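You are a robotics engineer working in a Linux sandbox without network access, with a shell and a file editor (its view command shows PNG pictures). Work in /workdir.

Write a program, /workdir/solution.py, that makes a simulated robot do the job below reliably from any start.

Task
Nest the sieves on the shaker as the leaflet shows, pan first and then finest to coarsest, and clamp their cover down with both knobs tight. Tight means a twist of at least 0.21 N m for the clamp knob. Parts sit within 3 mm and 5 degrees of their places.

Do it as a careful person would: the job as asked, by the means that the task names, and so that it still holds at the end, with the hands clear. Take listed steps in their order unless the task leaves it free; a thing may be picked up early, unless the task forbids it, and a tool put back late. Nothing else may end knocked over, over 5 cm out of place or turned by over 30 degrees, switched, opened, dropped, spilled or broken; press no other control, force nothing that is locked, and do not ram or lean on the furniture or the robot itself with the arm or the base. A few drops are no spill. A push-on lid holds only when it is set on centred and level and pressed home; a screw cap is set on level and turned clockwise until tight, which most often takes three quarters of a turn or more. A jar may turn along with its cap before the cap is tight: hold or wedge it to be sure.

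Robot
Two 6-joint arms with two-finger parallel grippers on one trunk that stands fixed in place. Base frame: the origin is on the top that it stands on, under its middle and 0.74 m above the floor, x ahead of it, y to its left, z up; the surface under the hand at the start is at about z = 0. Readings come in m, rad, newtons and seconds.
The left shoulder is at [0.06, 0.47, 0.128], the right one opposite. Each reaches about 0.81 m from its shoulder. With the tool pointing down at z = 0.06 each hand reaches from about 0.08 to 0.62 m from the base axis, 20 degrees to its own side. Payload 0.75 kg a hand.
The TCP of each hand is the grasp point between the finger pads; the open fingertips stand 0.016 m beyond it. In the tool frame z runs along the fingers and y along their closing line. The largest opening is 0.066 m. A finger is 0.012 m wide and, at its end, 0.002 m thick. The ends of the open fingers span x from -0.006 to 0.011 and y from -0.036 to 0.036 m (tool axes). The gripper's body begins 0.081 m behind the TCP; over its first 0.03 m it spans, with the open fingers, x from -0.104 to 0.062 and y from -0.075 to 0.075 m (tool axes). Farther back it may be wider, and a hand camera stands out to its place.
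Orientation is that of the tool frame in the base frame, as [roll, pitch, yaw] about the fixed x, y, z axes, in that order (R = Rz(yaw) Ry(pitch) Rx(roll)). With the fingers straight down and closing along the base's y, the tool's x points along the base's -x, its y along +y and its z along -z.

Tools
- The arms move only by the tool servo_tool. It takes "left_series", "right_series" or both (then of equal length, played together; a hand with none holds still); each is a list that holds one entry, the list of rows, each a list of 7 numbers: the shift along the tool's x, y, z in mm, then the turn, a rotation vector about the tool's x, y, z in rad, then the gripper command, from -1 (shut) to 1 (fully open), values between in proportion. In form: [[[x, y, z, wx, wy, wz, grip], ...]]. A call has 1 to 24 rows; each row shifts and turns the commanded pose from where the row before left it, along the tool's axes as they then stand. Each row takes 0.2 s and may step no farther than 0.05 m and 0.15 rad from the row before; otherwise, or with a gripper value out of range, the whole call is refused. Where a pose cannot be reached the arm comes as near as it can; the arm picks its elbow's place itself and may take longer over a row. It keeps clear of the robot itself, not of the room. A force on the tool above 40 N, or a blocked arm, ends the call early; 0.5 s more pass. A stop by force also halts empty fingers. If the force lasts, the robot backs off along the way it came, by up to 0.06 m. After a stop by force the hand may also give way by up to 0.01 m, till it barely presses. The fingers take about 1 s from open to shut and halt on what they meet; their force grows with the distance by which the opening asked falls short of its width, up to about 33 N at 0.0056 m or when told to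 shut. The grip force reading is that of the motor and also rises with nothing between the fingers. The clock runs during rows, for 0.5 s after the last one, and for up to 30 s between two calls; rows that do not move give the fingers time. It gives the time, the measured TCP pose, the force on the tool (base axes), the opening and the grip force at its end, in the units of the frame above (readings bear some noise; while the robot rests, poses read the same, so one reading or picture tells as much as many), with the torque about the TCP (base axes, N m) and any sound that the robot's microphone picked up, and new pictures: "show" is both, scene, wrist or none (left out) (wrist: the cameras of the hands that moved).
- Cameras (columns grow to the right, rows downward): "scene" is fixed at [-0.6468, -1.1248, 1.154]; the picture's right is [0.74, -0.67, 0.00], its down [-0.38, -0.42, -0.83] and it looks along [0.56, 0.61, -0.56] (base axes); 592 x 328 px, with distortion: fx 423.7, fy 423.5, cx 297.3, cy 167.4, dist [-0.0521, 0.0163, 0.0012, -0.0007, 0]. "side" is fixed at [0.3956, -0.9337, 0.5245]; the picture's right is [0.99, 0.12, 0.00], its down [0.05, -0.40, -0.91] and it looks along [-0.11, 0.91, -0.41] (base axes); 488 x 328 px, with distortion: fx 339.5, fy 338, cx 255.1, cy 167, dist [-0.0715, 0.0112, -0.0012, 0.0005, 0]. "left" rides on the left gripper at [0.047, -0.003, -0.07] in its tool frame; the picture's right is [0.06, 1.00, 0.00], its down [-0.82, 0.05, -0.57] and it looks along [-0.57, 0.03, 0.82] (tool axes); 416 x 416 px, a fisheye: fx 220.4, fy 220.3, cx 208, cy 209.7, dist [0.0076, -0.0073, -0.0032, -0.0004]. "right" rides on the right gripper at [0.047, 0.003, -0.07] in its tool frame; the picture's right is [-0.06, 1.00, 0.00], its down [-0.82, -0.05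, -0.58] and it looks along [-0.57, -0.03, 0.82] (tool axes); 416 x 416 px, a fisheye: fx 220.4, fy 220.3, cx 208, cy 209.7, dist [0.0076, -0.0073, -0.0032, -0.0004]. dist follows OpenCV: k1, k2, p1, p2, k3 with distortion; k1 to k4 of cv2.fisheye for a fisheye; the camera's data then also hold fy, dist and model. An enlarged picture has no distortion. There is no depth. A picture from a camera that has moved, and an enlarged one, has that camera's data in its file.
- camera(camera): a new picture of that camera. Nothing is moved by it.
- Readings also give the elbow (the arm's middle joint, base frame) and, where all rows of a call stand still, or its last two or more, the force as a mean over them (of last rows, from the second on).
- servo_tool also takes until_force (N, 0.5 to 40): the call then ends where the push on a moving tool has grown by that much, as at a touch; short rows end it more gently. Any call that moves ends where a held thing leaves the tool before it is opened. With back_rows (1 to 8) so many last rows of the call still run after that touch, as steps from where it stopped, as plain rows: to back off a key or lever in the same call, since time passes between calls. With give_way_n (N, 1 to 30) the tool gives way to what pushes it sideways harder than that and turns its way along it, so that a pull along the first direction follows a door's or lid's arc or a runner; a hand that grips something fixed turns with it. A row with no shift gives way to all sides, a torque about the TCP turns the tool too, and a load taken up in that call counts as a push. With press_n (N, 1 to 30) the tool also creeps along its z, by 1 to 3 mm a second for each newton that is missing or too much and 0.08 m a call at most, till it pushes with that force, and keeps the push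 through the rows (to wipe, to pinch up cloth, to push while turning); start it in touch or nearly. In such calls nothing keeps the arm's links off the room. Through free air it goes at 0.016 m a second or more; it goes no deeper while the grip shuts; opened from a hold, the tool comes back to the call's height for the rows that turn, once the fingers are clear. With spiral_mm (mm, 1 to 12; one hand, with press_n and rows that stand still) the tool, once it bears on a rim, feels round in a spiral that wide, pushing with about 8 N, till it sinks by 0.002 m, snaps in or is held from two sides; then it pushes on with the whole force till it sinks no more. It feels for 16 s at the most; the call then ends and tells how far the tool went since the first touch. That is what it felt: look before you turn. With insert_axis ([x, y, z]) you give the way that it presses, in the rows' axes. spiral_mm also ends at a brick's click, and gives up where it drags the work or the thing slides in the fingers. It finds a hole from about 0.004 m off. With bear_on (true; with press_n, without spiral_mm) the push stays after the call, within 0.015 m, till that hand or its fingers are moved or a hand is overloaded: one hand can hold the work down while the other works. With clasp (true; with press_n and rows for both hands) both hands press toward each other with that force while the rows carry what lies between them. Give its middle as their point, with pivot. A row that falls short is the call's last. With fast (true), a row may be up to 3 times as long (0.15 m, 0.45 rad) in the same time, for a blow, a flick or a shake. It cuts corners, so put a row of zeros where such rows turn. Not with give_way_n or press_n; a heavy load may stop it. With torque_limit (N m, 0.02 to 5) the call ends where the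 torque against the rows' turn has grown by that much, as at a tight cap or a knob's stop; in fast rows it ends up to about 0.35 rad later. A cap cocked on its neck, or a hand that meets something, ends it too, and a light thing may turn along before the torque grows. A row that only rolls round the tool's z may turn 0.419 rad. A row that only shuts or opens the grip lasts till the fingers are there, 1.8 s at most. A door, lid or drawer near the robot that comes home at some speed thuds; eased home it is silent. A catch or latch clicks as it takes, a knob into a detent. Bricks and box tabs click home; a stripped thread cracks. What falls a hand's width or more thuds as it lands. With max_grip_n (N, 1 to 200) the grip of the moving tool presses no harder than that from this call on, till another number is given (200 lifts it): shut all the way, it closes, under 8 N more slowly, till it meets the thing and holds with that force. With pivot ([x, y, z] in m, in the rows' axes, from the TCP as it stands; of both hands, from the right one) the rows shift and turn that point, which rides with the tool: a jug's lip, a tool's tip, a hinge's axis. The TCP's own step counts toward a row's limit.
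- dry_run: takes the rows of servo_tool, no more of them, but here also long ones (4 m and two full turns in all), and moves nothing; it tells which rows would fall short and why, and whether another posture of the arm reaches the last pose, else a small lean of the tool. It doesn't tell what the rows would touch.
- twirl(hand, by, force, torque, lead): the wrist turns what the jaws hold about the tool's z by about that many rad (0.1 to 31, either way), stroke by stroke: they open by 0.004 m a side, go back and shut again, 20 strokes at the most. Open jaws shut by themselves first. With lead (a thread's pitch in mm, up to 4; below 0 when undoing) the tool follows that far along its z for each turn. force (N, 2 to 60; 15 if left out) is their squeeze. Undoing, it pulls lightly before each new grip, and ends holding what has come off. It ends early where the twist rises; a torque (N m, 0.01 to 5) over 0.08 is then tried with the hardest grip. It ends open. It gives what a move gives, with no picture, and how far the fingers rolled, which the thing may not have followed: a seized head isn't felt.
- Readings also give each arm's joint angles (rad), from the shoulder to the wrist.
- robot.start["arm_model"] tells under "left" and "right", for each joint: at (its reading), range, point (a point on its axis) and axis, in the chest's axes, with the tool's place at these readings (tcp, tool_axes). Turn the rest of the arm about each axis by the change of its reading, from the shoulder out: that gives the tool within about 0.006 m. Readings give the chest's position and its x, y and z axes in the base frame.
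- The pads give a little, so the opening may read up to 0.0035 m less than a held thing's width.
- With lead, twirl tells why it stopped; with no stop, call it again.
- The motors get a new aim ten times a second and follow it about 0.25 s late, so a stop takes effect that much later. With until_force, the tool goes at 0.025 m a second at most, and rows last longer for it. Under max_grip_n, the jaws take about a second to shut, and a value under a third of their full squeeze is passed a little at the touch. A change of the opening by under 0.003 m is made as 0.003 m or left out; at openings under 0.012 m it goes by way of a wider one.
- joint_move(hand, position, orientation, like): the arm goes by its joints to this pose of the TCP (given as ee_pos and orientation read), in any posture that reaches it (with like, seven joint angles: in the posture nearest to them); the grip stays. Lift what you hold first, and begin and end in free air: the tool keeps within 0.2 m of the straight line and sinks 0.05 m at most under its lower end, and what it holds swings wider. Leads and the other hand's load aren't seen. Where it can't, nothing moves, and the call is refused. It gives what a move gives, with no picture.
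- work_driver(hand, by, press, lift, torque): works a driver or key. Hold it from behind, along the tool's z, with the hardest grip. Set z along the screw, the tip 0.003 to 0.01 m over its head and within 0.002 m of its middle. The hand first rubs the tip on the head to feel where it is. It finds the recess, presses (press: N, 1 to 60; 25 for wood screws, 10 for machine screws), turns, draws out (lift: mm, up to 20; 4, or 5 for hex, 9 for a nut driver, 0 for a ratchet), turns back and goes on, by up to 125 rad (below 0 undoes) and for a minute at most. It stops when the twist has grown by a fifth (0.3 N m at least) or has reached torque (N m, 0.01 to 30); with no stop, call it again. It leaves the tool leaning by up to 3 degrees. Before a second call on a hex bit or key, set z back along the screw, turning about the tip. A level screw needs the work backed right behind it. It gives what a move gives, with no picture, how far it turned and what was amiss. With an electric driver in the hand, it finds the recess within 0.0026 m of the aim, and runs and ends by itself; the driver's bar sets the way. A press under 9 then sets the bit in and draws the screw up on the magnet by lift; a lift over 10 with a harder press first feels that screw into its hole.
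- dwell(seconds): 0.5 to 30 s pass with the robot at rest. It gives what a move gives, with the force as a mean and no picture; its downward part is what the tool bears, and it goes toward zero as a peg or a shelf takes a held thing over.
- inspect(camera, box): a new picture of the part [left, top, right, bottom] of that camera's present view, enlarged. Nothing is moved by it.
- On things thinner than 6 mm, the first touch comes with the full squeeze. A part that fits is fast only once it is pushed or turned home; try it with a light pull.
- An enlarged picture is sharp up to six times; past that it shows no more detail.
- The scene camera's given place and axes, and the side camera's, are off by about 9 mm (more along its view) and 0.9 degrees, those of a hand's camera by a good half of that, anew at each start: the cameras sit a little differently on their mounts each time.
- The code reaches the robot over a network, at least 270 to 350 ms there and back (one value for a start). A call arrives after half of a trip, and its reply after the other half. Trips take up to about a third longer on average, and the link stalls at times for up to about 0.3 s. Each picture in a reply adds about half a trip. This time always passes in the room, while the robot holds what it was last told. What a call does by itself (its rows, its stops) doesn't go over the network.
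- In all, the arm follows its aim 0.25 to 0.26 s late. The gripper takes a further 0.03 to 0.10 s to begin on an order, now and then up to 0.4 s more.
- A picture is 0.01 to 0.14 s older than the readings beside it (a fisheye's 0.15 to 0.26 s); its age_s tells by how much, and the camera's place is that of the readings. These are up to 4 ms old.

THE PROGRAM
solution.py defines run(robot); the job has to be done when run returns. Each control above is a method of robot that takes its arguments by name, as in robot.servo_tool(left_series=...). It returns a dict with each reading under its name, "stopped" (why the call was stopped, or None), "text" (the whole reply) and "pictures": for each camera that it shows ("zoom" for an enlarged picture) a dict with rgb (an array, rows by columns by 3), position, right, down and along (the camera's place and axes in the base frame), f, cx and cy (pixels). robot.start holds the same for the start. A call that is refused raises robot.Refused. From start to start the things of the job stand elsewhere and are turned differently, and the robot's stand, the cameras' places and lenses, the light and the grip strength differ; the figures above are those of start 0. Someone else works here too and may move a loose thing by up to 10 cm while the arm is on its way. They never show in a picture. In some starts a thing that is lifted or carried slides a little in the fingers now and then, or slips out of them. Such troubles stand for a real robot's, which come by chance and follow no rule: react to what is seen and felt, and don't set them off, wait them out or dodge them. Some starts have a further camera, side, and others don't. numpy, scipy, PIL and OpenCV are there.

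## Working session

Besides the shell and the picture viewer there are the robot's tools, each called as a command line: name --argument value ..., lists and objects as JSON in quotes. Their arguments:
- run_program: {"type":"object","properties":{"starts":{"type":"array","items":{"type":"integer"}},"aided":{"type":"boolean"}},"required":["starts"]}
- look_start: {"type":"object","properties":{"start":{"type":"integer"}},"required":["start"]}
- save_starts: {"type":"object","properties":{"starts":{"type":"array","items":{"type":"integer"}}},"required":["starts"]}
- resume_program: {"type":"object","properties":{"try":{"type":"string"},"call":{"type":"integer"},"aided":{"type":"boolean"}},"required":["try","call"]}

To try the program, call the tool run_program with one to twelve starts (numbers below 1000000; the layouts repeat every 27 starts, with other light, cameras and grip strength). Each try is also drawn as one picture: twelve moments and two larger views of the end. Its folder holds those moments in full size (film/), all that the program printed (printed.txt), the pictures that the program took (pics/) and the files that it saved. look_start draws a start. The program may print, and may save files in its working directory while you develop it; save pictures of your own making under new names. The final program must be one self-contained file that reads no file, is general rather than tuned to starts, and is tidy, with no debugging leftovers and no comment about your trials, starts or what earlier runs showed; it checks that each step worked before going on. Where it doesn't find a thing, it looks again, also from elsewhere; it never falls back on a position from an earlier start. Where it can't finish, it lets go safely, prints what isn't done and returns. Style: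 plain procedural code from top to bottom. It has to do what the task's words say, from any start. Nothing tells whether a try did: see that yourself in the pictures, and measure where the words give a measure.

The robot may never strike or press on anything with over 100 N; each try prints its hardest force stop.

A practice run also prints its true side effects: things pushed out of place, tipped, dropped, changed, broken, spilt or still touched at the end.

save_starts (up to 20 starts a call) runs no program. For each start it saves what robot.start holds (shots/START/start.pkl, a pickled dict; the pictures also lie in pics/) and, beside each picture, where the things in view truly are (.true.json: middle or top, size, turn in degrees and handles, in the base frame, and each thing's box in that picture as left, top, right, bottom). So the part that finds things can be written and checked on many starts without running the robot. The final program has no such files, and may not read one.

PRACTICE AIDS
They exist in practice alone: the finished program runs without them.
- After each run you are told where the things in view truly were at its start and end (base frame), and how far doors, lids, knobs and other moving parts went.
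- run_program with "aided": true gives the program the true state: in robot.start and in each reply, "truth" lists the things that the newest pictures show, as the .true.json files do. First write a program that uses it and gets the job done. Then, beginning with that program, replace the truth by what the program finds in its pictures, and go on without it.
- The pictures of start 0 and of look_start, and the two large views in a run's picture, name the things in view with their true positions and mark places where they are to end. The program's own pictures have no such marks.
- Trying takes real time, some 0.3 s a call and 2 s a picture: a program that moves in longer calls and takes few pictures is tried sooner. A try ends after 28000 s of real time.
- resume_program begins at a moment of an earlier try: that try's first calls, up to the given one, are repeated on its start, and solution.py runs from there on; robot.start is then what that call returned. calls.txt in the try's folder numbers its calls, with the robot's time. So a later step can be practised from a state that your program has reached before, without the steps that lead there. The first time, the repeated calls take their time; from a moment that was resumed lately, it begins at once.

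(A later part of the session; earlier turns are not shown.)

```bash
cd /workdir && sed -n 1,420p solution.py
```

```text
"""Nest the sieves on the shaker, put on cover and clamp bar, and tighten both knobs."""
from types import SimpleNamespace

import cv2
import numpy as np
from scipy.optimize import least_squares
from scipy.sparse.csgraph import dijkstra
from scipy.spatial.transform import Rotation

# ---------------------------------------------------------------- geometry

UP = np.array([0.0, 0.0, 1.0])
HANDS = ("right", "left")
SIDE = {"right": -1, "left": 1}
SHOULDER = {h: np.array([0.06, 0.47 * SIDE[h], 0.128]) for h in HANDS}
# The pose of each arm's root as the readings have it.
AS_READ = {h: (SHOULDER[h], np.eye(3)) for h in HANDS}
UPPER_ARM, FOREARM, HAND, BEND = 0.30585, 0.3, 0.1997, 0.19596
# The useful range of the right arm's joints; the left arm's is its mirror image.
Q_MIN = np.array([-1.3, -0.85, 0.48, -2.92, 0.28, -2.92])
Q_MAX = np.array([1.338, 1.205, 2.9, 2.92, 2.17, 2.92])


class Trouble(Exception):
    """A step that could not be done."""


def rot(v):
    return cv2.Rodrigues(np.asarray(v, float))[0]


def rotvec(R):
    return Rotation.from_matrix(R).as_rotvec()


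def rz(a):
    R = np.zeros(np.shape(a) + (3, 3))
    R[..., 0, 0] = R[..., 1, 1] = np.cos(a)
    R[..., 1, 0], R[..., 0, 1], R[..., 2, 2] = np.sin(a), -np.sin(a), 1
    return R


def ry(a):
    return rz(a)[..., [1, 2, 0], :][..., [1, 2, 0]]


def unit(v):
    return v / (np.linalg.norm(v, axis=-1, keepdims=True) + 1e-12)


def wrap(a):
    return (a + np.pi) % (2 * np.pi) - np.pi


def heading(v):
    return np.arctan2(v[..., 1], v[..., 0])


def leaning(yaw, tilt):
    """Tool axes with the fingers down, swung forward by tilt along yaw; they close level."""
    return rz(yaw) @ ry(np.pi - tilt)


def chain(root, q):
    """Elbow, wrist and tool axes of the arm with this root at these joint angles (one set or many)."""
    q = np.moveaxis(q, -1, 0)
    waist = root[1] @ rz(q[0])
    elbow, fore = root[0] + (waist @ ry(q[1] + BEND))[..., 2] * UPPER_ARM, waist @ ry(q[1] + q[2])
    return elbow, elbow + fore[..., 2] * FOREARM, fore @ rz(q[3]) @ ry(q[4]) @ rz(q[5])


def forward(root, q):
    _, wrist, R = chain(root, q)
    return wrist + R[..., 2] * HAND, R


def inverse(root, p, R):
    w = (p - R[..., 2] * HAND - root[0]) @ root[1]
    c = np.clip(((w * w).sum(-1) - UPPER_ARM ** 2 - FOREARM ** 2) / (2 * UPPER_ARM * FOREARM), -1, 1)
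    bend, waist = np.arccos(c), heading(w)
    lift = (np.arctan2(np.hypot(w[..., 0], w[..., 1]), w[..., 2])
            - np.arctan2(FOREARM * np.sin(bend), UPPER_ARM + FOREARM * c))
    M = np.swapaxes(root[1] @ rz(waist) @ ry(lift + bend), -1, -2) @ R
    return np.stack([waist, lift - BEND, bend + BEND, heading(M[..., 2]), np.arccos(np.clip(M[..., 2, 2], -1, 1)),
                     np.arctan2(M[..., 2, 1], -M[..., 2, 0])], -1)


def mirrored(hand, q):
    return q * [-SIDE[hand], 1, 1, -SIDE[hand], 1, -SIDE[hand]]


def slack(hand, q):
    """How far the nearest joint is from the end of its useful range."""
    q = mirrored(hand, q)
    return np.minimum(q - Q_MIN, Q_MAX - q).min(-1)


# ---------------------------------------------------------------- pictures

# Direction of each colour in the plane (red - green, blue - green), and the least saturation that counts.
HUE = {"blue": (-0.32, 0.95, 0.24), "green": (-0.92, -0.39, 0.04), "yellow": (0.2, -0.98, 0.12),
       "orange": (0.8, -0.6, 0.04), "red": (1.0, -0.03, 0.05), "bar": (-0.32, 0.95, 0.4)}


def camera_axes(picture):
    U, _, V = np.linalg.svd(np.array([picture["right"], picture["down"], picture["along"]]).T)
    return U @ V


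def read_pose(reply, hand):
    turn = Rotation.from_euler("xyz", reply[hand + "_orientation"])
    return np.array(reply[hand + "_ee_pos"]), turn.as_matrix()


def camera_mount(start, hand):
    """The given place and axes of a hand's camera in its tool frame."""
    p, R = read_pose(start, hand)
    picture = start["pictures"][hand]
    return R.T @ (picture["position"] - p), R.T @ camera_axes(picture)


def make_view(hand, mount, picture):
    """A picture together with the joint readings at which it was taken."""
    R = camera_axes(picture) @ mount[1].T
    return dict(picture, hand=hand, mount=mount, wide=picture.get("model") == "fisheye",
                q=inverse(AS_READ[hand], picture["position"] - R @ mount[0], R))


# The likely errors of an arm: six joint offsets, shift and turn of its camera, shift and lean of its root.
ERROR_SPREAD = np.array([0.05] * 6 + [0.006] * 3 + [0.009] * 3 + [0.002] * 3 + [0.0035] * 2)
ERRORS = len(ERROR_SPREAD)


def true_root(hand, errors):
    return SHOULDER[hand] + errors[12:15], rot([*errors[15:], 0])


def eye(view, errors):
    """True place and axes of a view's camera."""
    p, R = forward(true_root(view["hand"], errors), view["q"] + errors[:6])
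    return p + R @ (view["mount"][0] + errors[6:9]), R @ rot(errors[9:12]) @ view["mount"][1]


def lens(view, c):
    """Pixels of points given in the camera's axes."""
    if view["wide"]:
        r = np.hypot(c[..., 0], c[..., 1]) + 1e-12
        a = np.arctan2(r, c[..., 2])
        xy = c[..., :2] * (a * np.polyval([*view["dist"][::-1], 1], np.minimum(a * a, 1.7)) / r)[..., None]
    else:
        xy = c[..., :2] / np.maximum(c[..., 2:], 1e-3)
    return xy * [view["f"], view.get("fy", view["f"])] + [view["cx"], view["cy"]]


def sample(image, pixels):
    """Image values at pixels given as an array of rows by columns by 2; zero outside."""
    return cv2.remap(image, np.clip(pixels, -9, 9999).astype(np.float32), None, cv2.INTER_LINEAR)


def table_tint(views):
    """The colour of the table top, which fills most of these views."""
    rgb = np.concatenate([v["rgb"][30:160:3, 90:330:3].reshape(-1, 3) for v in views]).astype(np.float32) + 1
    rgb = rgb[rgb.mean(1) > 0.7 * np.median(rgb.mean(1))]
    return np.median(rgb / rgb.mean(1, keepdims=True), 0)


def develop(view, tint):
    """Add brightness and two colour channels, and a mask of what the dark robot does not cover."""
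    rgb = cv2.GaussianBlur(view["rgb"].astype(np.float32), (0, 0), 0.6) / tint
    grey = rgb.mean(2)
    level = np.percentile(grey, 75)
    scale = 0.7 * cv2.GaussianBlur(grey, (0, 0), 25) + 0.4 * level + 3
    view["F"] = np.dstack([grey, rgb[..., 0] - rgb[..., 1], rgb[..., 2] - rgb[..., 1]]) / scale[..., None]
    dark = (cv2.GaussianBlur(rgb, (0, 0), 1).max(2) < 0.45 * level) & (np.ptp(rgb, axis=2) < 0.2 * level)
    dark = cv2.morphologyEx(dark.astype(np.uint8), cv2.MORPH_OPEN, np.ones((5, 5), np.uint8))
    labels = cv2.connectedComponents(dark)[1]
    border = np.concatenate([labels[0], labels[-1], labels[:, 0], labels[:, -1]])
    robot = np.isin(labels, border[border > 0]).astype(np.uint8)
    robot[[0, -1]] = robot[:, [0, -1]] = 1
    view["open"] = 1 - cv2.dilate(robot, np.ones((7, 7), np.uint8)).astype(np.float32)
    return view


# ---------------------------------------------------------------- finding things

SIEVES = ("blue", "green", "yellow", "orange", "red")
CELL = 0.003
GRID = np.stack(np.meshgrid(np.arange(-0.12, 0.78, CELL), np.arange(-0.63, 0.69, CELL), [0.0], indexing="ij"),
                -1)[:, :, 0].astype(np.float32)
KERNEL_X, KERNEL_Y = np.mgrid[-40:41, -40:41] * CELL
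KERNEL_R = np.hypot(KERNEL_X, KERNEL_Y)


def screened(view, place, points):
    """Which of these points near the table the shaker hides, in a view that knows where it stands."""
    shaker, hidden = view.get("shaker"), np.zeros(points.shape[:-1], bool)
    for *half, z in ((0.08, 0.11, 0.032), (0.08, 0.11, 0.049), (0.062, 0.094, 0.065)) if shaker else ():
        crossing = points + (place - points) * ((z - points[..., 2:]) / (place[2] - points[..., 2:]))
        hidden |= (np.abs((crossing - shaker["p"]) @ shaker["R"][:, :2]) < half).all(-1)
    return hidden


def overhead(view, errors, z):
    """A view mapped onto the level plane at height z, and how well it shows each cell."""
    place, axes = eye(view, errors)
    ray = GRID + (z * UP - place).astype(np.float32)
    pixels = lens(view, ray @ axes.astype(np.float32))
    far = np.linalg.norm(ray, axis=2)
    good = np.clip((0.75 - far) / 0.15, 0, 1) * np.clip((-ray[..., 2] / far - 0.3) / 0.15, 0, 1)
    return sample(view["F"], pixels), sample(view["open"], pixels) * good * ~screened(view, place, place + ray)


def hue_match(F, name):
    a, b, floor = HUE[name]
    toward, aside = F[..., 1] * a + F[..., 2] * b, np.abs(F[..., 1] * b - F[..., 2] * a)
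    strictness = 2.6 if name in ("orange", "red") else 1
    return np.clip(((toward - strictness * aside) / (F[..., 0] + 0.2) - floor) / 0.15, 0, 1)


def edge_directions(F):
    """Edge directions as unit vectors of the doubled angle, shortened where the edge is faint."""
    gx, gy = cv2.Sobel(F, -1, 0, 1) / 8, cv2.Sobel(F, -1, 1, 0) / 8
    size = (gx * gx + gy * gy).sum(2, keepdims=True) + 4e-4
    return np.dstack([(gx * gx - gy * gy).sum(2), 2 * (gx * gy).sum(2)]) / size


def blend(layers, channel):
    total = sum(np.atleast_3d(channel(F)) * weight[..., None] for F, weight in layers)
    return np.squeeze(total / (sum(weight for _, weight in layers) + 0.2)[..., None]).astype(np.float32)


def mean_over(image, region, weights=1.0):
    return cv2.filter2D(image, -1, (region * weights / region.sum()).astype(np.float32), borderType=cv2.BORDER_CONSTANT)


def band(inner, outer):
    return (KERNEL_R >= inner) & (KERNEL_R < outer)


def circle_match(layers, radius):
    directions, a = blend(layers, edge_directions), 2 * np.arctan2(KERNEL_Y, KERNEL_X)
    ring = band(radius - 0.004, radius + 0.004)
    return mean_over(directions[..., 0], ring, np.cos(a)) + mean_over(directions[..., 1], ring, np.sin(a))


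def darkness(F):
    return np.clip((0.5 - F[..., 0] - np.hypot(F[..., 1], F[..., 2]) / 2) / 0.2, 0, 1)


def chart(layers, kind):
    """For each cell, how much the layers look as if a thing of this kind stood there."""
    if kind in SIEVES:
        image = blend(layers, lambda F: hue_match(F, kind))
        halves = [mean_over(image, band(0.042, 0.056) & half) for half in
                  (KERNEL_X > 0, KERNEL_X < 0, KERNEL_Y > 0, KERNEL_Y < 0)]
        return (np.mean(halves, 0) + np.min(halves, 0)) / 2 - mean_over(image, band(0, 0.03) | band(0.068, 0.078))
    if kind == "bar":
        image, best = blend(layers, lambda F: hue_match(F, kind)), 0
        for a in np.arange(0, np.pi, np.pi / 16):
            along = np.abs(KERNEL_X * np.cos(a) + KERNEL_Y * np.sin(a))
            across = np.abs(KERNEL_Y * np.cos(a) - KERNEL_X * np.sin(a))
            inside = (along < 0.096) & (across < 0.018)
            around = (along < 0.118) & (across < 0.04) & ~inside
            best = np.maximum(best, mean_over(image, inside | around, np.where(inside, 2.7, -1.3)))
        return best
    if kind == "knob":
        image = blend(layers, darkness)
        return mean_over(image, band(0, 0.015)) - mean_over(image, band(0.023, 0.035))
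    if kind == "shaker":
        return circle_match(layers, 0.0505)
    knob = np.clip(mean_over(blend(layers, darkness), band(0, 0.01)) / 0.4, 0, 1)
    return circle_match(layers, 0.0495) * (knob if kind == "cover" else 1 - knob)


CHART_HEIGHT = {"bar": 0.008, "cover": 0.008, "knob": 0.014, "pan": 0.029, "shaker": 0.071}


def peaks(score, count, apart=0.02):
    """The highest cells of a chart, best first, with their values."""
    found, score = [], score.copy()
    for _ in range(count):
        cell = np.unravel_index(score.argmax(), score.shape)
        found.append((GRID[cell].astype(float), score[cell]))
        score[np.linalg.norm(GRID - GRID[cell], axis=2) < apart] = -1
    return found


def sightings(views, layers, name):
    """Where single views agree on the middle of a coloured thing: the place, and each view's pixel."""
    found = [(view, *peaks(chart([layer], name), 1)[0]) for view, layer in zip(views, layers)]
    found = [entry for entry in found if entry[2] > (0.5 if name == "bar" else 0.12)]
    support = [sum(value ** 2 for _, b, value in found if np.linalg.norm(a - b) < 0.07) for _, a, _ in found]
    middle, pixels = found[np.argmax(support)][1] if found else np.zeros(3), []
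    for view, spot, _ in found:
        place, axes = eye(view, np.zeros(ERRORS))
        if np.linalg.norm(spot - middle) < 0.12:
            pixels.append((view, lens(view, (spot + 0.018 * UP - place) @ axes)))
    return middle[:2], pixels


def rough_errors(views):
    """First estimate of both arms' errors, from the middles of the coloured things in single views."""
    names, layers = SIEVES + ("bar",), [overhead(view, np.zeros(ERRORS), 0.018) for view in views]
    spots, marks = zip(*[sightings(views, layers, name) for name in names])

    def misfit(x, softening):
        errors, middles = x[:2 * ERRORS].reshape(2, -1), x[2 * ERRORS:].reshape(-1, 2)
        out = list(errors / ERROR_SPREAD * 0.5)
        for name, middle, pixels in zip(names, middles, marks):
            for view, pixel in pixels:
                place, axes = eye(view, errors[HANDS.index(view["hand"])])
                off = (lens(view, (np.append(middle, 0.008 if name == "bar" else 0.018) - place) @ axes) - pixel) / 3
                out.append(off / (1 + off @ off) ** softening)
        return np.concatenate(out)

    x = np.concatenate([np.zeros(2 * ERRORS), *spots])
    for softening in (0.25, 0.4):
        x = least_squares(misfit, x, x_scale=0.02, max_nfev=25, args=(softening,)).x
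    return dict(zip(HANDS, x[:2 * ERRORS].reshape(2, -1)))


# ---------------------------------------------------------------- fitting edges

PLAIN, COLOUR, DARK = 0, 1, 2
# Circular edges in mm: radius, height, what marks the edge, the way to the marked side (outward, upward),
# and the range in which it shows, as the cosine between the outward direction and the way to the camera.
CIRCLES = {
    "sieve": [(51.0, 30.0, PLAIN, (1, 0), -1, 0.03), (47.1, 26.6, COLOUR, (0, -1), -1, -0.08),
              (47.0, 29.0, PLAIN, (1, 0), 0.1, 1), (50.3, 26.7, COLOUR, (0, -1), 0.2, 1),
              (50.3, 11.9, COLOUR, (0, 1), 0.2, 1), (46.7, 11.5, COLOUR, (0, 1), -0.85, -0.15),
              (50.4, 7.0, PLAIN, (1, 0), 0.2, 1)],
    "pan": [(50.9, 30.1, PLAIN, (1, 0), -1, 0.03), (47.7, 30.3, PLAIN, (1, 0), 0.1, 1),
            (46.8, 29.2, PLAIN, (1, 0), -1, -0.1), (50.8, 8.1, PLAIN, (1, 0), 0.1, 1)],
    "cover": [(51.0, 8.8, PLAIN, (1, 0), -1, 0), (50.9, 5.1, PLAIN, (1, 0), 0.05, 1),
              (8.9, 9.4, DARK, (-1, 0), 0.1, 1), (8.8, 25.8, DARK, (-1, 0), -1, -0.05)],
    "knob": [(14.2, 8.0, DARK, (-1, 0), 0, 1), (14.3, 19.4, DARK, (-1, 0), -1, 0)],
    "near knob": [(14.6, 7.7, DARK, (-1, 0), 0.2, 1), (12.9, 21.0, DARK, (-1, 0), -1, -0.2),
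                  (4.2, 21.0, DARK, (-1, 0), -1, 1), (8.3, 0.0, PLAIN, (1, 0), 0.5, 1)],
    "shaker": [(54.0, 73.0, PLAIN, (1, 0), -1, 0), (47.0, 73.0, PLAIN, (1, 0), -1, 1),
               (54.0, 65.0, PLAIN, (1, 0), 0.2, 1)],
    "bar": [],
}
ROD_APART, ROD_RADIUS, ROD_TOP = 0.08, 0.004, 0.2415
# Half length, half width, bottom and top.
SLABS = {"bar": (0.0957, 0.018, 0.0, 0.012), "shaker": (0.062, 0.094, 0.055, 0.065)}


def kind_of(name):
    return "sieve" if name in SIEVES else name.split()[0]


def lean(thing):
    return np.linalg.norm(thing["R"][:2, 2])


def tumbled_outline(camera):
    """The outline of a knob's black head and bright hub from any side, in rows like those of outline."""
    out, rows = rz(np.linspace(0, 2 * np.pi, 30, endpoint=False))[..., 0], []
    for radius, z, mark, upward in ((14.2, 20, DARK, -1), (14.2, 8.7, DARK, 1), (8.3, 0, PLAIN, 0),
                                    (4.2, 0, DARK, 0), (4.2, 21, PLAIN, 0)):
        rows += [[*(way * radius + UP * z), *np.cross(UP, way), *(UP * upward - way), mark] for way in out]
    for side in np.outer((1, -1), unit(np.cross(UP, camera))):
        for radius, heights, mark in ((14.2, range(10, 20, 2), DARK), (8.3, range(1, 7, 2), PLAIN)):
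            rows += [[*(side * radius + UP * z), *UP, *-side, mark] for z in heights]
    rows, steps = np.array(rows), np.arange(-30, 31)
    ray = rows[:, None, :3] + unit(camera * 1000 - rows[:, :3])[:, None] * steps[:, None]
    radius, z = np.hypot(ray[..., 0], ray[..., 1]), ray[..., 2]
    inside = (radius < np.where(z > 9, 13.7, 7.8)) & (z > 0.4) & (z < 19.6)
    # The head's rims show only where nothing of the knob lies behind them either.
    hidden = (inside & ((steps > 0) | (radius[:, steps == 0] > 14))).any(1)
    return rows[~hidden] / ([1000] * 3 + [1] * 7)


def outline(name, camera):
    """Edge points of a thing that show from a camera place, all in the thing's own axes.

    Each row holds the point, the edge's direction, the way to the marked side and the mark."""
    kind, rows = kind_of(name), []
    if kind == "tumbled":
        return tumbled_outline(camera)

    def add(points, tangents, toward, mark):
        edge = np.hstack([points, np.broadcast_to(tangents, points.shape), np.broadcast_to(toward, points.shape),
                          np.full((len(points), 1), mark)])
        if kind == "bar":
            swept = np.cumsum(np.linalg.norm(np.diff(unit(points - camera), axis=0), axis=1))
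            edge = edge[np.unique(swept // 0.02, return_index=True)[1]]
        rows.append(edge)

    def circle(radius, middle, mark, toward, low, high):
        a = np.linspace(0, 2 * np.pi, 60 if radius > 0.02 else 30, endpoint=False)
        out = np.stack([np.cos(a), np.sin(a), 0 * a], 1)
        ray = camera - middle - out * radius
        facing = (unit(ray) * out).sum(1)
        shown = (facing >= low) & (facing <= high)
        if kind == "sieve" and high < 0:
            at_rim = out * radius + ray * (0.03 - middle[2]) / ray[:, 2:].clip(1e-4)
            shown &= np.hypot(at_rim[:, 0], at_rim[:, 1]) < 0.0468
        out = out[shown]
        add(middle + out * radius, np.cross(UP, out), out * toward[0] + UP * toward[1], mark)

    for radius, z, *rest in CIRCLES["near knob" if kind == "knob" and np.linalg.norm(camera) < 0.125 else kind]:
        circle(radius / 1000, UP * z / 1000, *rest)
    if kind in SLABS:
        *half, bottom, top = SLABS[kind]
        for axis, sign in ((0, 1), (0, -1), (1, 1), (1, -1)):
            out, length = np.eye(3)[axis] * sign, half[1 - axis]
            count = int(length * (600 if kind == "bar" else 200)) + 5
            edge = out * half[axis] + np.outer(np.linspace(-0.9, 0.9, count) * length, np.cross(UP, out))
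            near = camera @ out > half[axis]
            add(edge + UP * top, np.cross(UP, out), -out, PLAIN if near or kind == "shaker" else COLOUR)
            if near and kind == "bar":
                add(edge + UP * bottom, np.cross(UP, out), UP, COLOUR)
                for side in np.outer((1, -1), np.cross(UP, out)):
                    if camera @ side < length:
                        corner = out * half[axis] + side * length
                        add(corner + np.outer(np.linspace(0.002, top - 0.002, 8), UP), UP, -side, COLOUR)
    if kind == "bar":
        for x, radius in ((-ROD_APART, 0.0047), (0, 0.0113), (ROD_APART, 0.0047)):
            circle(radius, np.array([x, 0, 0.012]), PLAIN, (1, 0), -1, 1)
```

View /workdir/runs/056_start112/film.png

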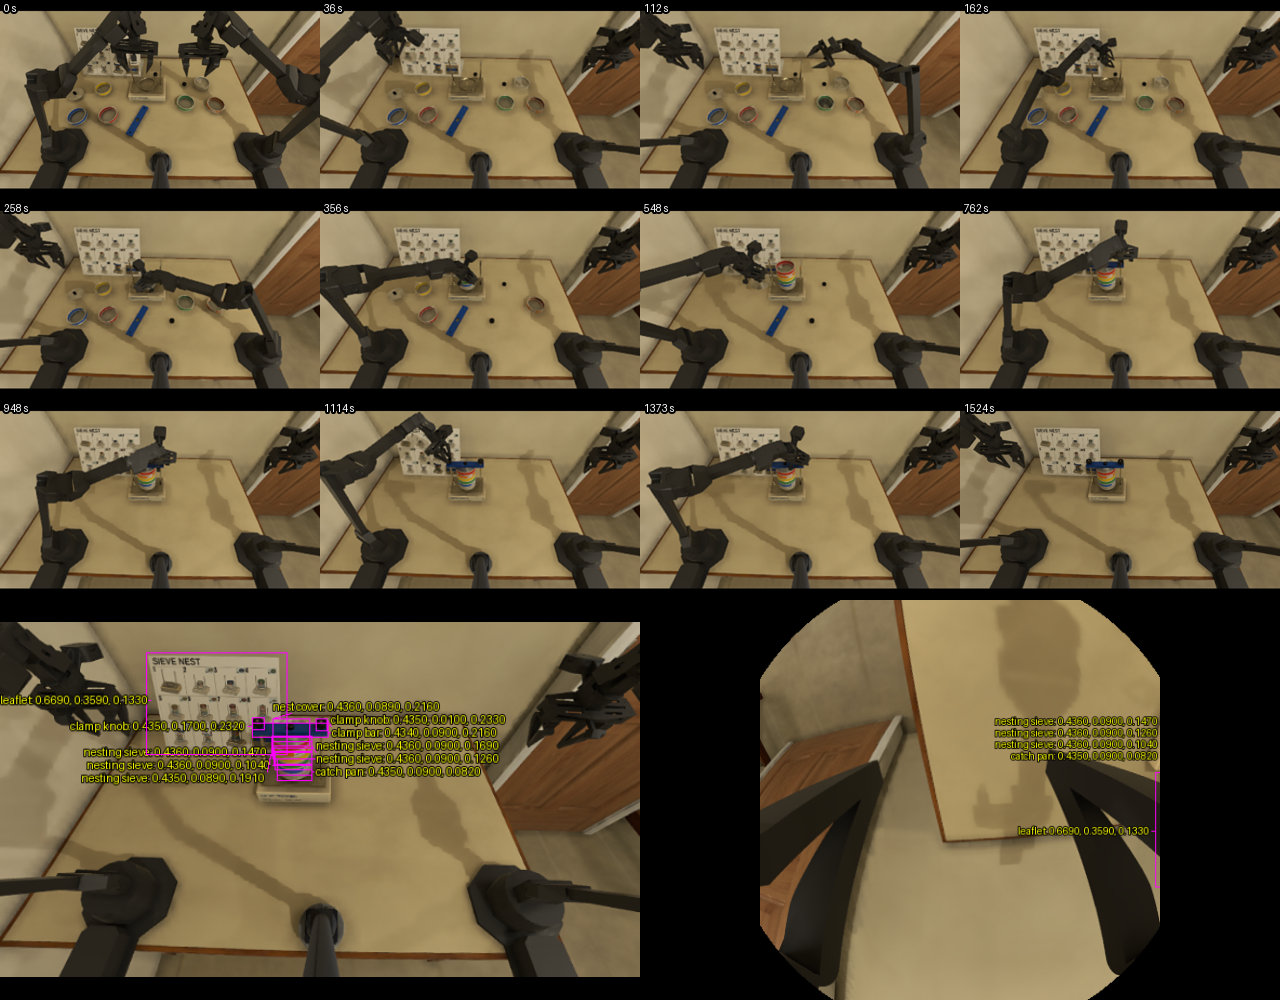

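run_program --starts '[120,121,122,123,124,125,126,127,128,129,130,131]'

```text
start 120: the program ran to its end; ended at 1389 s after 682 calls; force stops 0; side effects: none; picture: runs/057_start120/film.png
truly, at the start (base frame, m): catch pan middle [0.582, -0.23, 0.015], turned 23.0 degrees; nesting sieve middle [0.194, 0.355, 0.015], turned -104.0 degrees; nesting sieve middle [0.148, -0.168, 0.015], turned 143.0 degrees; nesting sieve middle [0.411, 0.233, 0.015], turned 168.0 degrees; nesting sieve middle [0.244, -0.385, 0.015], turned -30.0 degrees; nesting sieve middle [0.201, 0.213, 0.015], turned 6.0 degrees; nest cover middle [0.37, 0.442, 0.015], turned -67.0 degrees; clamp bar middle [0.119, 0.025, 0.006], turned 110.0 degrees; clamp knob middle [0.333, -0.121, 0.011], turned -165.0 degrees; clamp knob middle [0.571, -0.092, 0.011], turned -48.0 degrees
truly, at the end (base frame, m): catch pan middle [0.385, 0.04, 0.082], turned 75.0 degrees; nesting sieve middle [0.385, 0.04, 0.104], turned 147.0 degrees; nesting sieve middle [0.384, 0.04, 0.126], turned 33.0 degrees; nesting sieve middle [0.384, 0.04, 0.147], turned -146.0 degrees; nesting sieve middle [0.384, 0.04, 0.169], turned 82.0 degrees; nesting sieve middle [0.384, 0.04, 0.191], turned 78.0 degrees; nest cover middle [0.383, 0.039, 0.216], turned -78.0 degrees; clamp bar middle [0.384, 0.04, 0.216], turned 90.0 degrees; clamp knob middle [0.385, -0.04, 0.233], turned 135.0 degrees; clamp knob middle [0.385, 0.12, 0.232], turned 95.0 degrees; leaflet middle [0.599, 0.38, 0.133], turned -89.0 degrees
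The nest is clamped and both knobs are tight.

start 121: the program ran to its end; ended at 1653 s after 767 calls; force stops 0; side effects: none; picture: runs/057_start121/film.png
truly, at the start (base frame, m): catch pan middle [0.455, -0.241, 0.015], turned 34.0 degrees; nesting sieve middle [0.204, 0.359, 0.015], turned -69.0 degrees; nesting sieve middle [0.002, -0.158, 0.015], turned -97.0 degrees; nesting sieve middle [0.29, 0.152, 0.015], turned 3.0 degrees; nesting sieve middle [0.334, -0.431, 0.015], turned 41.0 degrees; nesting sieve middle [0.07, 0.176, 0.015], turned -81.0 degrees; nest cover middle [0.372, 0.349, 0.015], turned 143.0 degrees; clamp bar middle [0.215, -0.262, 0.006], turned -95.0 degrees; clamp knob middle [0.078, 0.083, 0.011], turned -167.0 degrees; clamp knob middle [0.453, 0.033, 0.011], turned -88.0 degrees; leaflet middle [0.561, 0.339, 0.133], turned -89.0 degrees
truly, at the end (base frame, m): catch pan middle [0.336, -0.059, 0.082], turned 46.0 degrees; nesting sieve middle [0.335, -0.06, 0.104], turned 112.0 degrees; nesting sieve middle [0.335, -0.061, 0.126], turned -105.0 degrees; nesting sieve middle [0.335, -0.061, 0.148], turned 13.0 degrees; nesting sieve middle [0.335, -0.061, 0.17], turned 90.0 degrees; nesting sieve middle [0.335, -0.061, 0.192], turned 9.0 degrees; nest cover middle [0.334, -0.061, 0.216], turned 146.0 degrees; clamp bar middle [0.335, -0.059, 0.216], turned 90.0 degrees; clamp knob middle [0.335, 0.02, 0.233], turned 28.0 degrees; clamp knob middle [0.335, -0.14, 0.233], turned -157.0 degrees; leaflet middle [0.561, 0.339, 0.133], turned -89.0 degrees
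The nest is clamped and both knobs are tight.

start 122: the program ran to its end; ended at 1495 s after 707 calls; force stops 0; side effects: none; picture: runs/057_start122/film.png
truly, at the start (base frame, m): catch pan middle [0.466, -0.206, 0.015], turned -165.0 degrees; nesting sieve middle [0.281, 0.472, 0.015], turned -69.0 degrees; nesting sieve middle [0.334, -0.189, 0.015], turned -92.0 degrees; nesting sieve middle [0.402, 0.257, 0.015], turned -9.0 degrees; nesting sieve middle [0.131, -0.303, 0.015], turned 145.0 degrees; nesting sieve middle [0.26, 0.18, 0.015], turned -19.0 degrees; nest cover middle [0.442, 0.44, 0.015], turned 99.0 degrees; clamp bar middle [0.262, -0.009, 0.006], turned -120.0 degrees; clamp knob middle [0.46, -0.111, 0.011], turned -91.0 degrees; clamp knob middle [0.23, -0.161, 0.011], turned 75.0 degrees
truly, at the end (base frame, m): catch pan middle [0.435, 0.04, 0.082], turned 110.0 degrees; nesting sieve middle [0.435, 0.04, 0.104], turned -170.0 degrees; nesting sieve middle [0.434, 0.039, 0.126], turned -146.0 degrees; nesting sieve middle [0.435, 0.04, 0.148], turned 34.0 degrees; nesting sieve middle [0.434, 0.039, 0.17], turned 100.0 degrees; nesting sieve middle [0.433, 0.039, 0.191], turned 3.0 degrees; nest cover middle [0.433, 0.039, 0.216], turned 83.0 degrees; clamp bar middle [0.434, 0.041, 0.216], turned -90.0 degrees; clamp knob middle [0.435, 0.12, 0.232], turned 119.0 degrees; clamp knob middle [0.435, -0.04, 0.233], turned 17.0 degrees; leaflet middle [0.654, 0.446, 0.133], turned -97.0 degrees
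The nest is clamped and both knobs are tight.

start 123: the program ran to its end; ended at 1295 s after 604 calls; force stops 0; side effects: none; picture: runs/057_start123/film.png
truly, at the start (base frame, m): catch pan middle [0.461, -0.278, 0.015], turned -118.0 degrees; nesting sieve middle [0.153, 0.309, 0.015], turned 12.0 degrees; nesting sieve middle [0.122, 0.023, 0.015], turned 80.0 degrees; nesting sieve middle [0.407, 0.211, 0.015], turned -175.0 degrees; nesting sieve middle [0.16, -0.305, 0.015], turned 108.0 degrees; nesting sieve middle [0.149, 0.177, 0.015], turned -4.0 degrees; nest cover middle [0.375, 0.388, 0.015], turned -146.0 degrees; clamp bar middle [0.248, 0.042, 0.006], turned -95.0 degrees; clamp knob middle [0.326, -0.175, 0.011], turned -76.0 degrees; clamp knob middle [0.418, -0.165, 0.011], turned -60.0 degrees; leaflet middle [0.616, 0.312, 0.133], turned -92.0 degrees
truly, at the end (base frame, m): catch pan middle [0.385, -0.01, 0.082], turned -21.0 degrees; nesting sieve middle [0.384, -0.01, 0.104], turned -151.0 degrees; nesting sieve middle [0.385, -0.01, 0.126], turned -132.0 degrees; nesting sieve middle [0.385, -0.01, 0.148], turned -168.0 degrees; nesting sieve middle [0.385, -0.01, 0.17], turned -74.0 degrees; nesting sieve middle [0.385, -0.011, 0.192], turned 80.0 degrees; nest cover middle [0.386, -0.01, 0.216], turned 147.0 degrees; clamp bar middle [0.385, -0.009, 0.216], turned -90.0 degrees; clamp knob middle [0.385, -0.09, 0.233], turned -95.0 degrees; clamp knob middle [0.385, 0.07, 0.233], turned 49.0 degrees; leaflet middle [0.616, 0.312, 0.133], turned -92.0 degrees
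The nest is clamped and both knobs are tight.

start 124: the program ran to its end; ended at 1375 s after 653 calls; force stops 0; side effects: none; picture: runs/057_start124/film.png
truly, at the start (base frame, m): catch pan middle [0.407, -0.373, 0.015], turned 28.0 degrees; nesting sieve middle [0.281, 0.38, 0.015], turned -103.0 degrees; nesting sieve middle [0.241, -0.109, 0.015], turned -150.0 degrees; nesting sieve middle [0.42, 0.239, 0.015], turned 16.0 degrees; nesting sieve middle [0.624, -0.084, 0.015], turned -78.0 degrees; nesting sieve middle [0.244, 0.217, 0.015], turned 106.0 degrees; nest cover middle [0.449, 0.453, 0.015], turned 9.0 degrees; clamp bar middle [0.215, 0.063, 0.006], turned -147.0 degrees; clamp knob middle [0.418, -0.175, 0.011], turned 166.0 degrees; clamp knob middle [0.478, -0.119, 0.011], turned 71.0 degrees; leaflet middle [0.641, 0.324, 0.133], turned -87.0 degrees
truly, at the end (base frame, m): catch pan middle [0.435, 0.04, 0.082], turned 95.0 degrees; nesting sieve middle [0.435, 0.04, 0.104], turned 149.0 degrees; nesting sieve middle [0.435, 0.04, 0.126], turned -51.0 degrees; nesting sieve middle [0.435, 0.041, 0.148], turned 51.0 degrees; nesting sieve middle [0.434, 0.041, 0.17], turned -118.0 degrees; nesting sieve middle [0.433, 0.041, 0.192], turned 153.0 degrees; nest cover middle [0.433, 0.04, 0.216], turned 29.0 degrees; clamp bar middle [0.434, 0.04, 0.216], turned -90.0 degrees; clamp knob middle [0.435, -0.04, 0.233], turned -156.0 degrees; clamp knob middle [0.435, 0.12, 0.233], turned -118.0 degrees; leaflet middle [0.641, 0.324, 0.133], turned -87.0 degrees
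The nest is clamped and both knobs are tight.

start 125: the program ran to its end; ended at 1460 s after 713 calls; force stops 0; side effects: none; picture: runs/057_start125/film.png
truly, at the start (base frame, m): catch pan middle [0.617, -0.175, 0.015], turned 174.0 degrees; nesting sieve middle [0.262, 0.543, 0.015], turned 88.0 degrees; nesting sieve middle [0.318, -0.114, 0.015], turned -46.0 degrees; nesting sieve middle [0.429, 0.286, 0.015], turned -77.0 degrees; nesting sieve middle [0.104, -0.21, 0.015], turned -64.0 degrees; nesting sieve middle [0.162, 0.329, 0.015], turned 141.0 degrees; nest cover middle [0.433, 0.462, 0.015], turned -99.0 degrees; clamp bar middle [0.265, 0.081, 0.006], turned 122.0 degrees; clamp knob middle [0.436, -0.061, 0.011], turned 100.0 degrees; clamp knob middle [0.591, -0.012, 0.011], turned 54.0 degrees
truly, at the end (base frame, m): catch pan middle [0.435, 0.091, 0.082], turned -156.0 degrees; nesting sieve middle [0.435, 0.09, 0.104], turned -108.0 degrees; nesting sieve middle [0.434, 0.09, 0.126], turned 75.0 degrees; nesting sieve middle [0.435, 0.09, 0.148], turned -39.0 degrees; nesting sieve middle [0.434, 0.091, 0.17], turned 175.0 degrees; nesting sieve middle [0.435, 0.091, 0.192], turned -5.0 degrees; nest cover middle [0.435, 0.09, 0.216], turned -143.0 degrees; clamp bar middle [0.435, 0.09, 0.216], turned 90.0 degrees; clamp knob middle [0.435, 0.01, 0.233], turned 81.0 degrees; clamp knob middle [0.435, 0.17, 0.233], turned -125.0 degrees; leaflet middle [0.623, 0.47, 0.133], turned -91.0 degrees
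The nest is clamped and both knobs are tight.

start 126: the program ran to its end; ended at 1421 s after 660 calls; force stops 0; side effects: none; picture: runs/057_start126/film.png
truly, at the start (base frame, m): catch pan middle [0.536, -0.294, 0.015], turned 101.0 degrees; nesting sieve middle [0.307, 0.388, 0.015], turned -108.0 degrees; nesting sieve middle [0.267, -0.189, 0.015], turned -163.0 degrees; nesting sieve middle [0.423, 0.232, 0.015], turned -91.0 degrees; nesting sieve middle [0.127, -0.287, 0.015], turned 93.0 degrees; nesting sieve middle [0.165, 0.212, 0.015], turned -145.0 degrees; nest cover middle [0.501, 0.407, 0.015], turned 4.0 degrees; clamp bar middle [0.253, 0.024, 0.006], turned -90.0 degrees; clamp knob middle [0.592, -0.1, 0.011], turned 147.0 degrees; clamp knob middle [0.394, -0.375, 0.011], turned -94.0 degrees
truly, at the end (base frame, m): catch pan middle [0.435, 0.04, 0.082], turned 157.0 degrees; nesting sieve middle [0.436, 0.04, 0.104], turned -170.0 degrees; nesting sieve middle [0.435, 0.039, 0.126], turned 117.0 degrees; nesting sieve middle [0.436, 0.04, 0.148], turned -60.0 degrees; nesting sieve middle [0.435, 0.04, 0.17], turned 27.0 degrees; nesting sieve middle [0.435, 0.04, 0.192], turned -64.0 degrees; nest cover middle [0.435, 0.04, 0.216], turned -50.0 degrees; clamp bar middle [0.434, 0.04, 0.216], turned -90.0 degrees; clamp knob middle [0.435, 0.12, 0.233], turned -50.0 degrees; clamp knob middle [0.435, -0.04, 0.233], turned -107.0 degrees; leaflet middle [0.674, 0.421, 0.133], turned -91.0 degrees
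The nest is clamped and both knobs are tight.

start 127: the program ran to its end; ended at 1317 s after 634 calls; force stops 0; side effects: none; picture: runs/057_start127/film.png
truly, at the start (base frame, m): catch pan middle [0.504, -0.268, 0.015], turned -87.0 degrees; nesting sieve middle [0.281, 0.473, 0.015], turned 24.0 degrees; nesting sieve middle [0.278, -0.132, 0.015], turned -29.0 degrees; nesting sieve middle [0.49, 0.226, 0.015], turned -86.0 degrees; nesting sieve middle [0.431, -0.405, 0.015], turned -91.0 degrees; nesting sieve middle [0.23, 0.317, 0.015], turned 165.0 degrees; nest cover middle [0.443, 0.404, 0.015], turned -80.0 degrees; clamp bar middle [0.198, 0.065, 0.006], turned 73.0 degrees; clamp knob middle [0.292, -0.01, 0.011], turned -91.0 degrees; clamp knob middle [0.297, 0.05, 0.011], turned -57.0 degrees; leaflet middle [0.67, 0.42, 0.133], turned -90.0 degrees
truly, at the end (base frame, m): catch pan middle [0.435, 0.039, 0.082], turned -39.0 degrees; nesting sieve middle [0.435, 0.039, 0.104], turned -84.0 degrees; nesting sieve middle [0.435, 0.039, 0.126], turned 63.0 degrees; nesting sieve middle [0.436, 0.04, 0.148], turned -33.0 degrees; nesting sieve middle [0.435, 0.04, 0.17], turned -28.0 degrees; nesting sieve middle [0.435, 0.039, 0.192], turned 43.0 degrees; nest cover middle [0.436, 0.039, 0.216], turned -140.0 degrees; clamp bar middle [0.434, 0.039, 0.216], turned 90.0 degrees; clamp knob middle [0.435, -0.04, 0.233], turned -93.0 degrees; clamp knob middle [0.435, 0.12, 0.233], turned 97.0 degrees; leaflet middle [0.67, 0.42, 0.133], turned -90.0 degrees
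The nest is clamped and both knobs are tight.

start 128: the program ran to its end; ended at 1367 s after 656 calls; force stops 0; side effects: none; picture: runs/057_start128/film.png
truly, at the start (base frame, m): catch pan middle [0.484, -0.259, 0.015], turned -61.0 degrees; nesting sieve middle [0.243, 0.407, 0.015], turned 132.0 degrees; nesting sieve middle [0.152, -0.15, 0.015], turned -143.0 degrees; nesting sieve middle [0.442, 0.261, 0.015], turned 96.0 degrees; nesting sieve middle [0.222, -0.322, 0.015], turned -97.0 degrees; nesting sieve middle [0.299, 0.247, 0.015], turned 42.0 degrees; nest cover middle [0.442, 0.392, 0.015], turned 93.0 degrees; clamp bar middle [0.237, 0.04, 0.006], turned 75.0 degrees; clamp knob middle [0.431, -0.135, 0.011], turned -13.0 degrees; clamp knob middle [0.34, -0.219, 0.011], turned -112.0 degrees
truly, at the end (base frame, m): catch pan middle [0.435, 0.04, 0.082], turned -10.0 degrees; nesting sieve middle [0.435, 0.04, 0.104], turned 42.0 degrees; nesting sieve middle [0.434, 0.041, 0.126], turned 107.0 degrees; nesting sieve middle [0.434, 0.04, 0.148], turned 167.0 degrees; nesting sieve middle [0.435, 0.04, 0.17], turned 20.0 degrees; nesting sieve middle [0.435, 0.04, 0.192], turned 73.0 degrees; nest cover middle [0.434, 0.041, 0.216], turned 48.0 degrees; clamp bar middle [0.434, 0.04, 0.216], turned 90.0 degrees; clamp knob middle [0.435, 0.12, 0.233], turned -116.0 degrees; clamp knob middle [0.435, -0.04, 0.233], turned -74.0 degrees; leaflet middle [0.621, 0.439, 0.133], turned -93.0 degrees
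The nest is clamped and both knobs are tight.

start 129: the program ran to its end; ended at 1433 s after 717 calls; force stops 0; side effects: none; picture: runs/057_start129/film.png
truly, at the start (base frame, m): catch pan middle [0.575, -0.341, 0.015], turned -150.0 degrees; nesting sieve middle [0.293, 0.443, 0.015], turned 3.0 degrees; nesting sieve middle [0.469, -0.185, 0.015], turned -63.0 degrees; nesting sieve middle [0.468, 0.228, 0.015], turned -3.0 degrees; nesting sieve middle [0.298, -0.225, 0.015], turned 20.0 degrees; nesting sieve middle [0.247, 0.259, 0.015], turned 60.0 degrees; nest cover middle [0.443, 0.402, 0.015], turned -149.0 degrees; clamp bar middle [0.159, 0.025, 0.006], turned -128.0 degrees; clamp knob middle [0.28, 0.094, 0.011], turned 158.0 degrees; clamp knob middle [0.319, -0.121, 0.011], turned -178.0 degrees; leaflet middle [0.665, 0.409, 0.133], turned -91.0 degrees
truly, at the end (base frame, m): catch pan middle [0.435, 0.04, 0.082], turned -93.0 degrees; nesting sieve middle [0.435, 0.039, 0.104], turned -135.0 degrees; nesting sieve middle [0.436, 0.04, 0.126], turned -149.0 degrees; nesting sieve middle [0.435, 0.04, 0.148], turned 39.0 degrees; nesting sieve middle [0.435, 0.04, 0.17], turned -52.0 degrees; nesting sieve middle [0.434, 0.04, 0.192], turned -67.0 degrees; nest cover middle [0.434, 0.04, 0.216], turned -170.0 degrees; clamp bar middle [0.434, 0.041, 0.216], turned -90.0 degrees; clamp knob middle [0.435, 0.12, 0.233], turned -54.0 degrees; clamp knob middle [0.435, -0.04, 0.233], turned 146.0 degrees; leaflet middle [0.665, 0.409, 0.133], turned -91.0 degrees
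The nest is clamped and both knobs are tight.

start 130: the program ran to its end; ended at 1369 s after 666 calls; force stops 0; side effects: none; picture: runs/057_start130/film.png
truly, at the start (base frame, m): catch pan middle [0.441, -0.39, 0.015], turned 84.0 degrees; nesting sieve middle [0.234, 0.431, 0.015], turned 153.0 degrees; nesting sieve middle [0.18, -0.183, 0.015], turned 72.0 degrees; nesting sieve middle [0.438, 0.25, 0.015], turned -125.0 degrees; nesting sieve middle [0.251, -0.341, 0.015], turned -72.0 degrees; nesting sieve middle [0.219, 0.149, 0.015], turned -166.0 degrees; nest cover middle [0.401, 0.422, 0.015], turned 58.0 degrees; clamp bar middle [0.229, -0.001, 0.006], turned 38.0 degrees; clamp knob middle [0.467, -0.149, 0.011], turned -48.0 degrees; clamp knob middle [0.315, -0.16, 0.011], turned 95.0 degrees; leaflet middle [0.672, 0.414, 0.133], turned -89.0 degrees
truly, at the end (base frame, m): catch pan middle [0.435, 0.04, 0.082], turned 143.0 degrees; nesting sieve middle [0.435, 0.04, 0.104], turned 41.0 degrees; nesting sieve middle [0.436, 0.04, 0.126], turned -41.0 degrees; nesting sieve middle [0.436, 0.041, 0.148], turned -96.0 degrees; nesting sieve middle [0.436, 0.041, 0.17], turned 25.0 degrees; nesting sieve middle [0.435, 0.04, 0.191], turned -135.0 degrees; nest cover middle [0.435, 0.039, 0.216], turned 90.0 degrees; clamp bar middle [0.434, 0.04, 0.216], turned 90.0 degrees; clamp knob middle [0.435, 0.12, 0.232], turned 130.0 degrees; clamp knob middle [0.435, -0.04, 0.233], turned 124.0 degrees; leaflet middle [0.672, 0.414, 0.133], turned -89.0 degrees
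The nest is clamped and both knobs are tight.

start 131: the program ran to its end; ended at 1350 s after 664 calls; force stops 0; side effects: none; picture: runs/057_start131/film.png
truly, at the start (base frame, m): catch pan middle [0.403, -0.367, 0.015], turned -110.0 degrees; nesting sieve middle [0.212, 0.415, 0.015], turned -35.0 degrees; nesting sieve middle [0.335, -0.165, 0.015], turned -96.0 degrees; nesting sieve middle [0.458, 0.295, 0.015], turned -111.0 degrees; nesting sieve middle [0.207, -0.317, 0.015], turned -68.0 degrees; nesting sieve middle [0.234, 0.244, 0.015], turned 65.0 degrees; nest cover middle [0.429, 0.512, 0.015], turned 72.0 degrees; clamp bar middle [0.22, 0.053, 0.006], turned -120.0 degrees; clamp knob middle [0.126, -0.092, 0.011], turned 80.0 degrees; clamp knob middle [0.203, -0.122, 0.011], turned -13.0 degrees; leaflet middle [0.654, 0.408, 0.133], turned -91.0 degrees
truly, at the end (base frame, m): catch pan middle [0.435, 0.04, 0.082], turned -17.0 degrees; nesting sieve middle [0.435, 0.041, 0.104], turned 124.0 degrees; nesting sieve middle [0.435, 0.04, 0.126], turned -151.0 degrees; nesting sieve middle [0.436, 0.04, 0.148], turned -157.0 degrees; nesting sieve middle [0.435, 0.041, 0.17], turned 55.0 degrees; nesting sieve middle [0.435, 0.041, 0.192], turned 136.0 degrees; nest cover middle [0.436, 0.041, 0.216], turned 7.0 degrees; clamp bar middle [0.434, 0.04, 0.216], turned -90.0 degrees; clamp knob middle [0.435, 0.12, 0.233], turned 173.0 degrees; clamp knob middle [0.435, -0.04, 0.233], turned -65.0 degrees; leaflet middle [0.654, 0.408, 0.133], turned -91.0 degrees
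The nest is clamped and both knobs are tight.
```

```bash
cd /workdir && head -40 runs/057_start121/calls.txt && cut -d' ' -f4- runs/057_start121/calls.txt | sort | uniq -c | sort -rn | head -20; ls runs/057_start121/pics | wc -l; ls runs/057_start121/pics | head -8; cat runs/057_start121/pics/$(ls runs/057_start121/pics | grep json | sed -n 40p)
```

```text
1 2.3 s joint_move
2 3.7 s dwell
3 4.1 s camera
4 6.3 s joint_move
5 7.7 s dwell
6 8.1 s camera
7 9.9 s joint_move
8 11.3 s dwell
9 11.7 s camera
10 13.7 s joint_move
11 15.1 s dwell
12 15.4 s camera
13 17.4 s joint_move
14 18.8 s dwell
15 19.2 s camera
16 21.0 s joint_move
17 22.4 s dwell
18 22.9 s camera
19 24.6 s joint_move
20 26.0 s dwell
21 26.3 s camera
22 28.3 s joint_move
23 29.7 s dwell
24 30.1 s camera
25 32.2 s joint_move
26 34.3 s joint_move
27 35.7 s dwell
28 36.0 s camera
29 38.3 s joint_move
30 39.6 s dwell
31 40.0 s camera
32 41.8 s joint_move
33 43.2 s dwell
34 43.6 s camera
35 45.6 s joint_move
36 47.0 s dwell
37 47.4 s camera
38 49.4 s joint_move
39 50.8 s dwell
40 51.1 s camera
    502 servo_tool
    107 dwell
    106 camera
     34 inspect
     18 joint_move
288
000_left.json
000_left.png
000_right.json
000_right.png
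000_scene.json
000_scene.png
000_side.json
000_side.png
{"position": [0.2948, 0.0038, 0.2099], "right": [0.9934, -0.1134, -0.0186], "down": [-0.0671, -0.7038, 0.7072], "along": [-0.0933, -0.7013, -0.7068], "f": 220.4, "cx": 208.0, "cy": 209.7, "fy": 220.3, "dist": [0.0076, -0.0073, -0.0032, -0.0004], "model": "fisheye", "age_s": 0.168}
```

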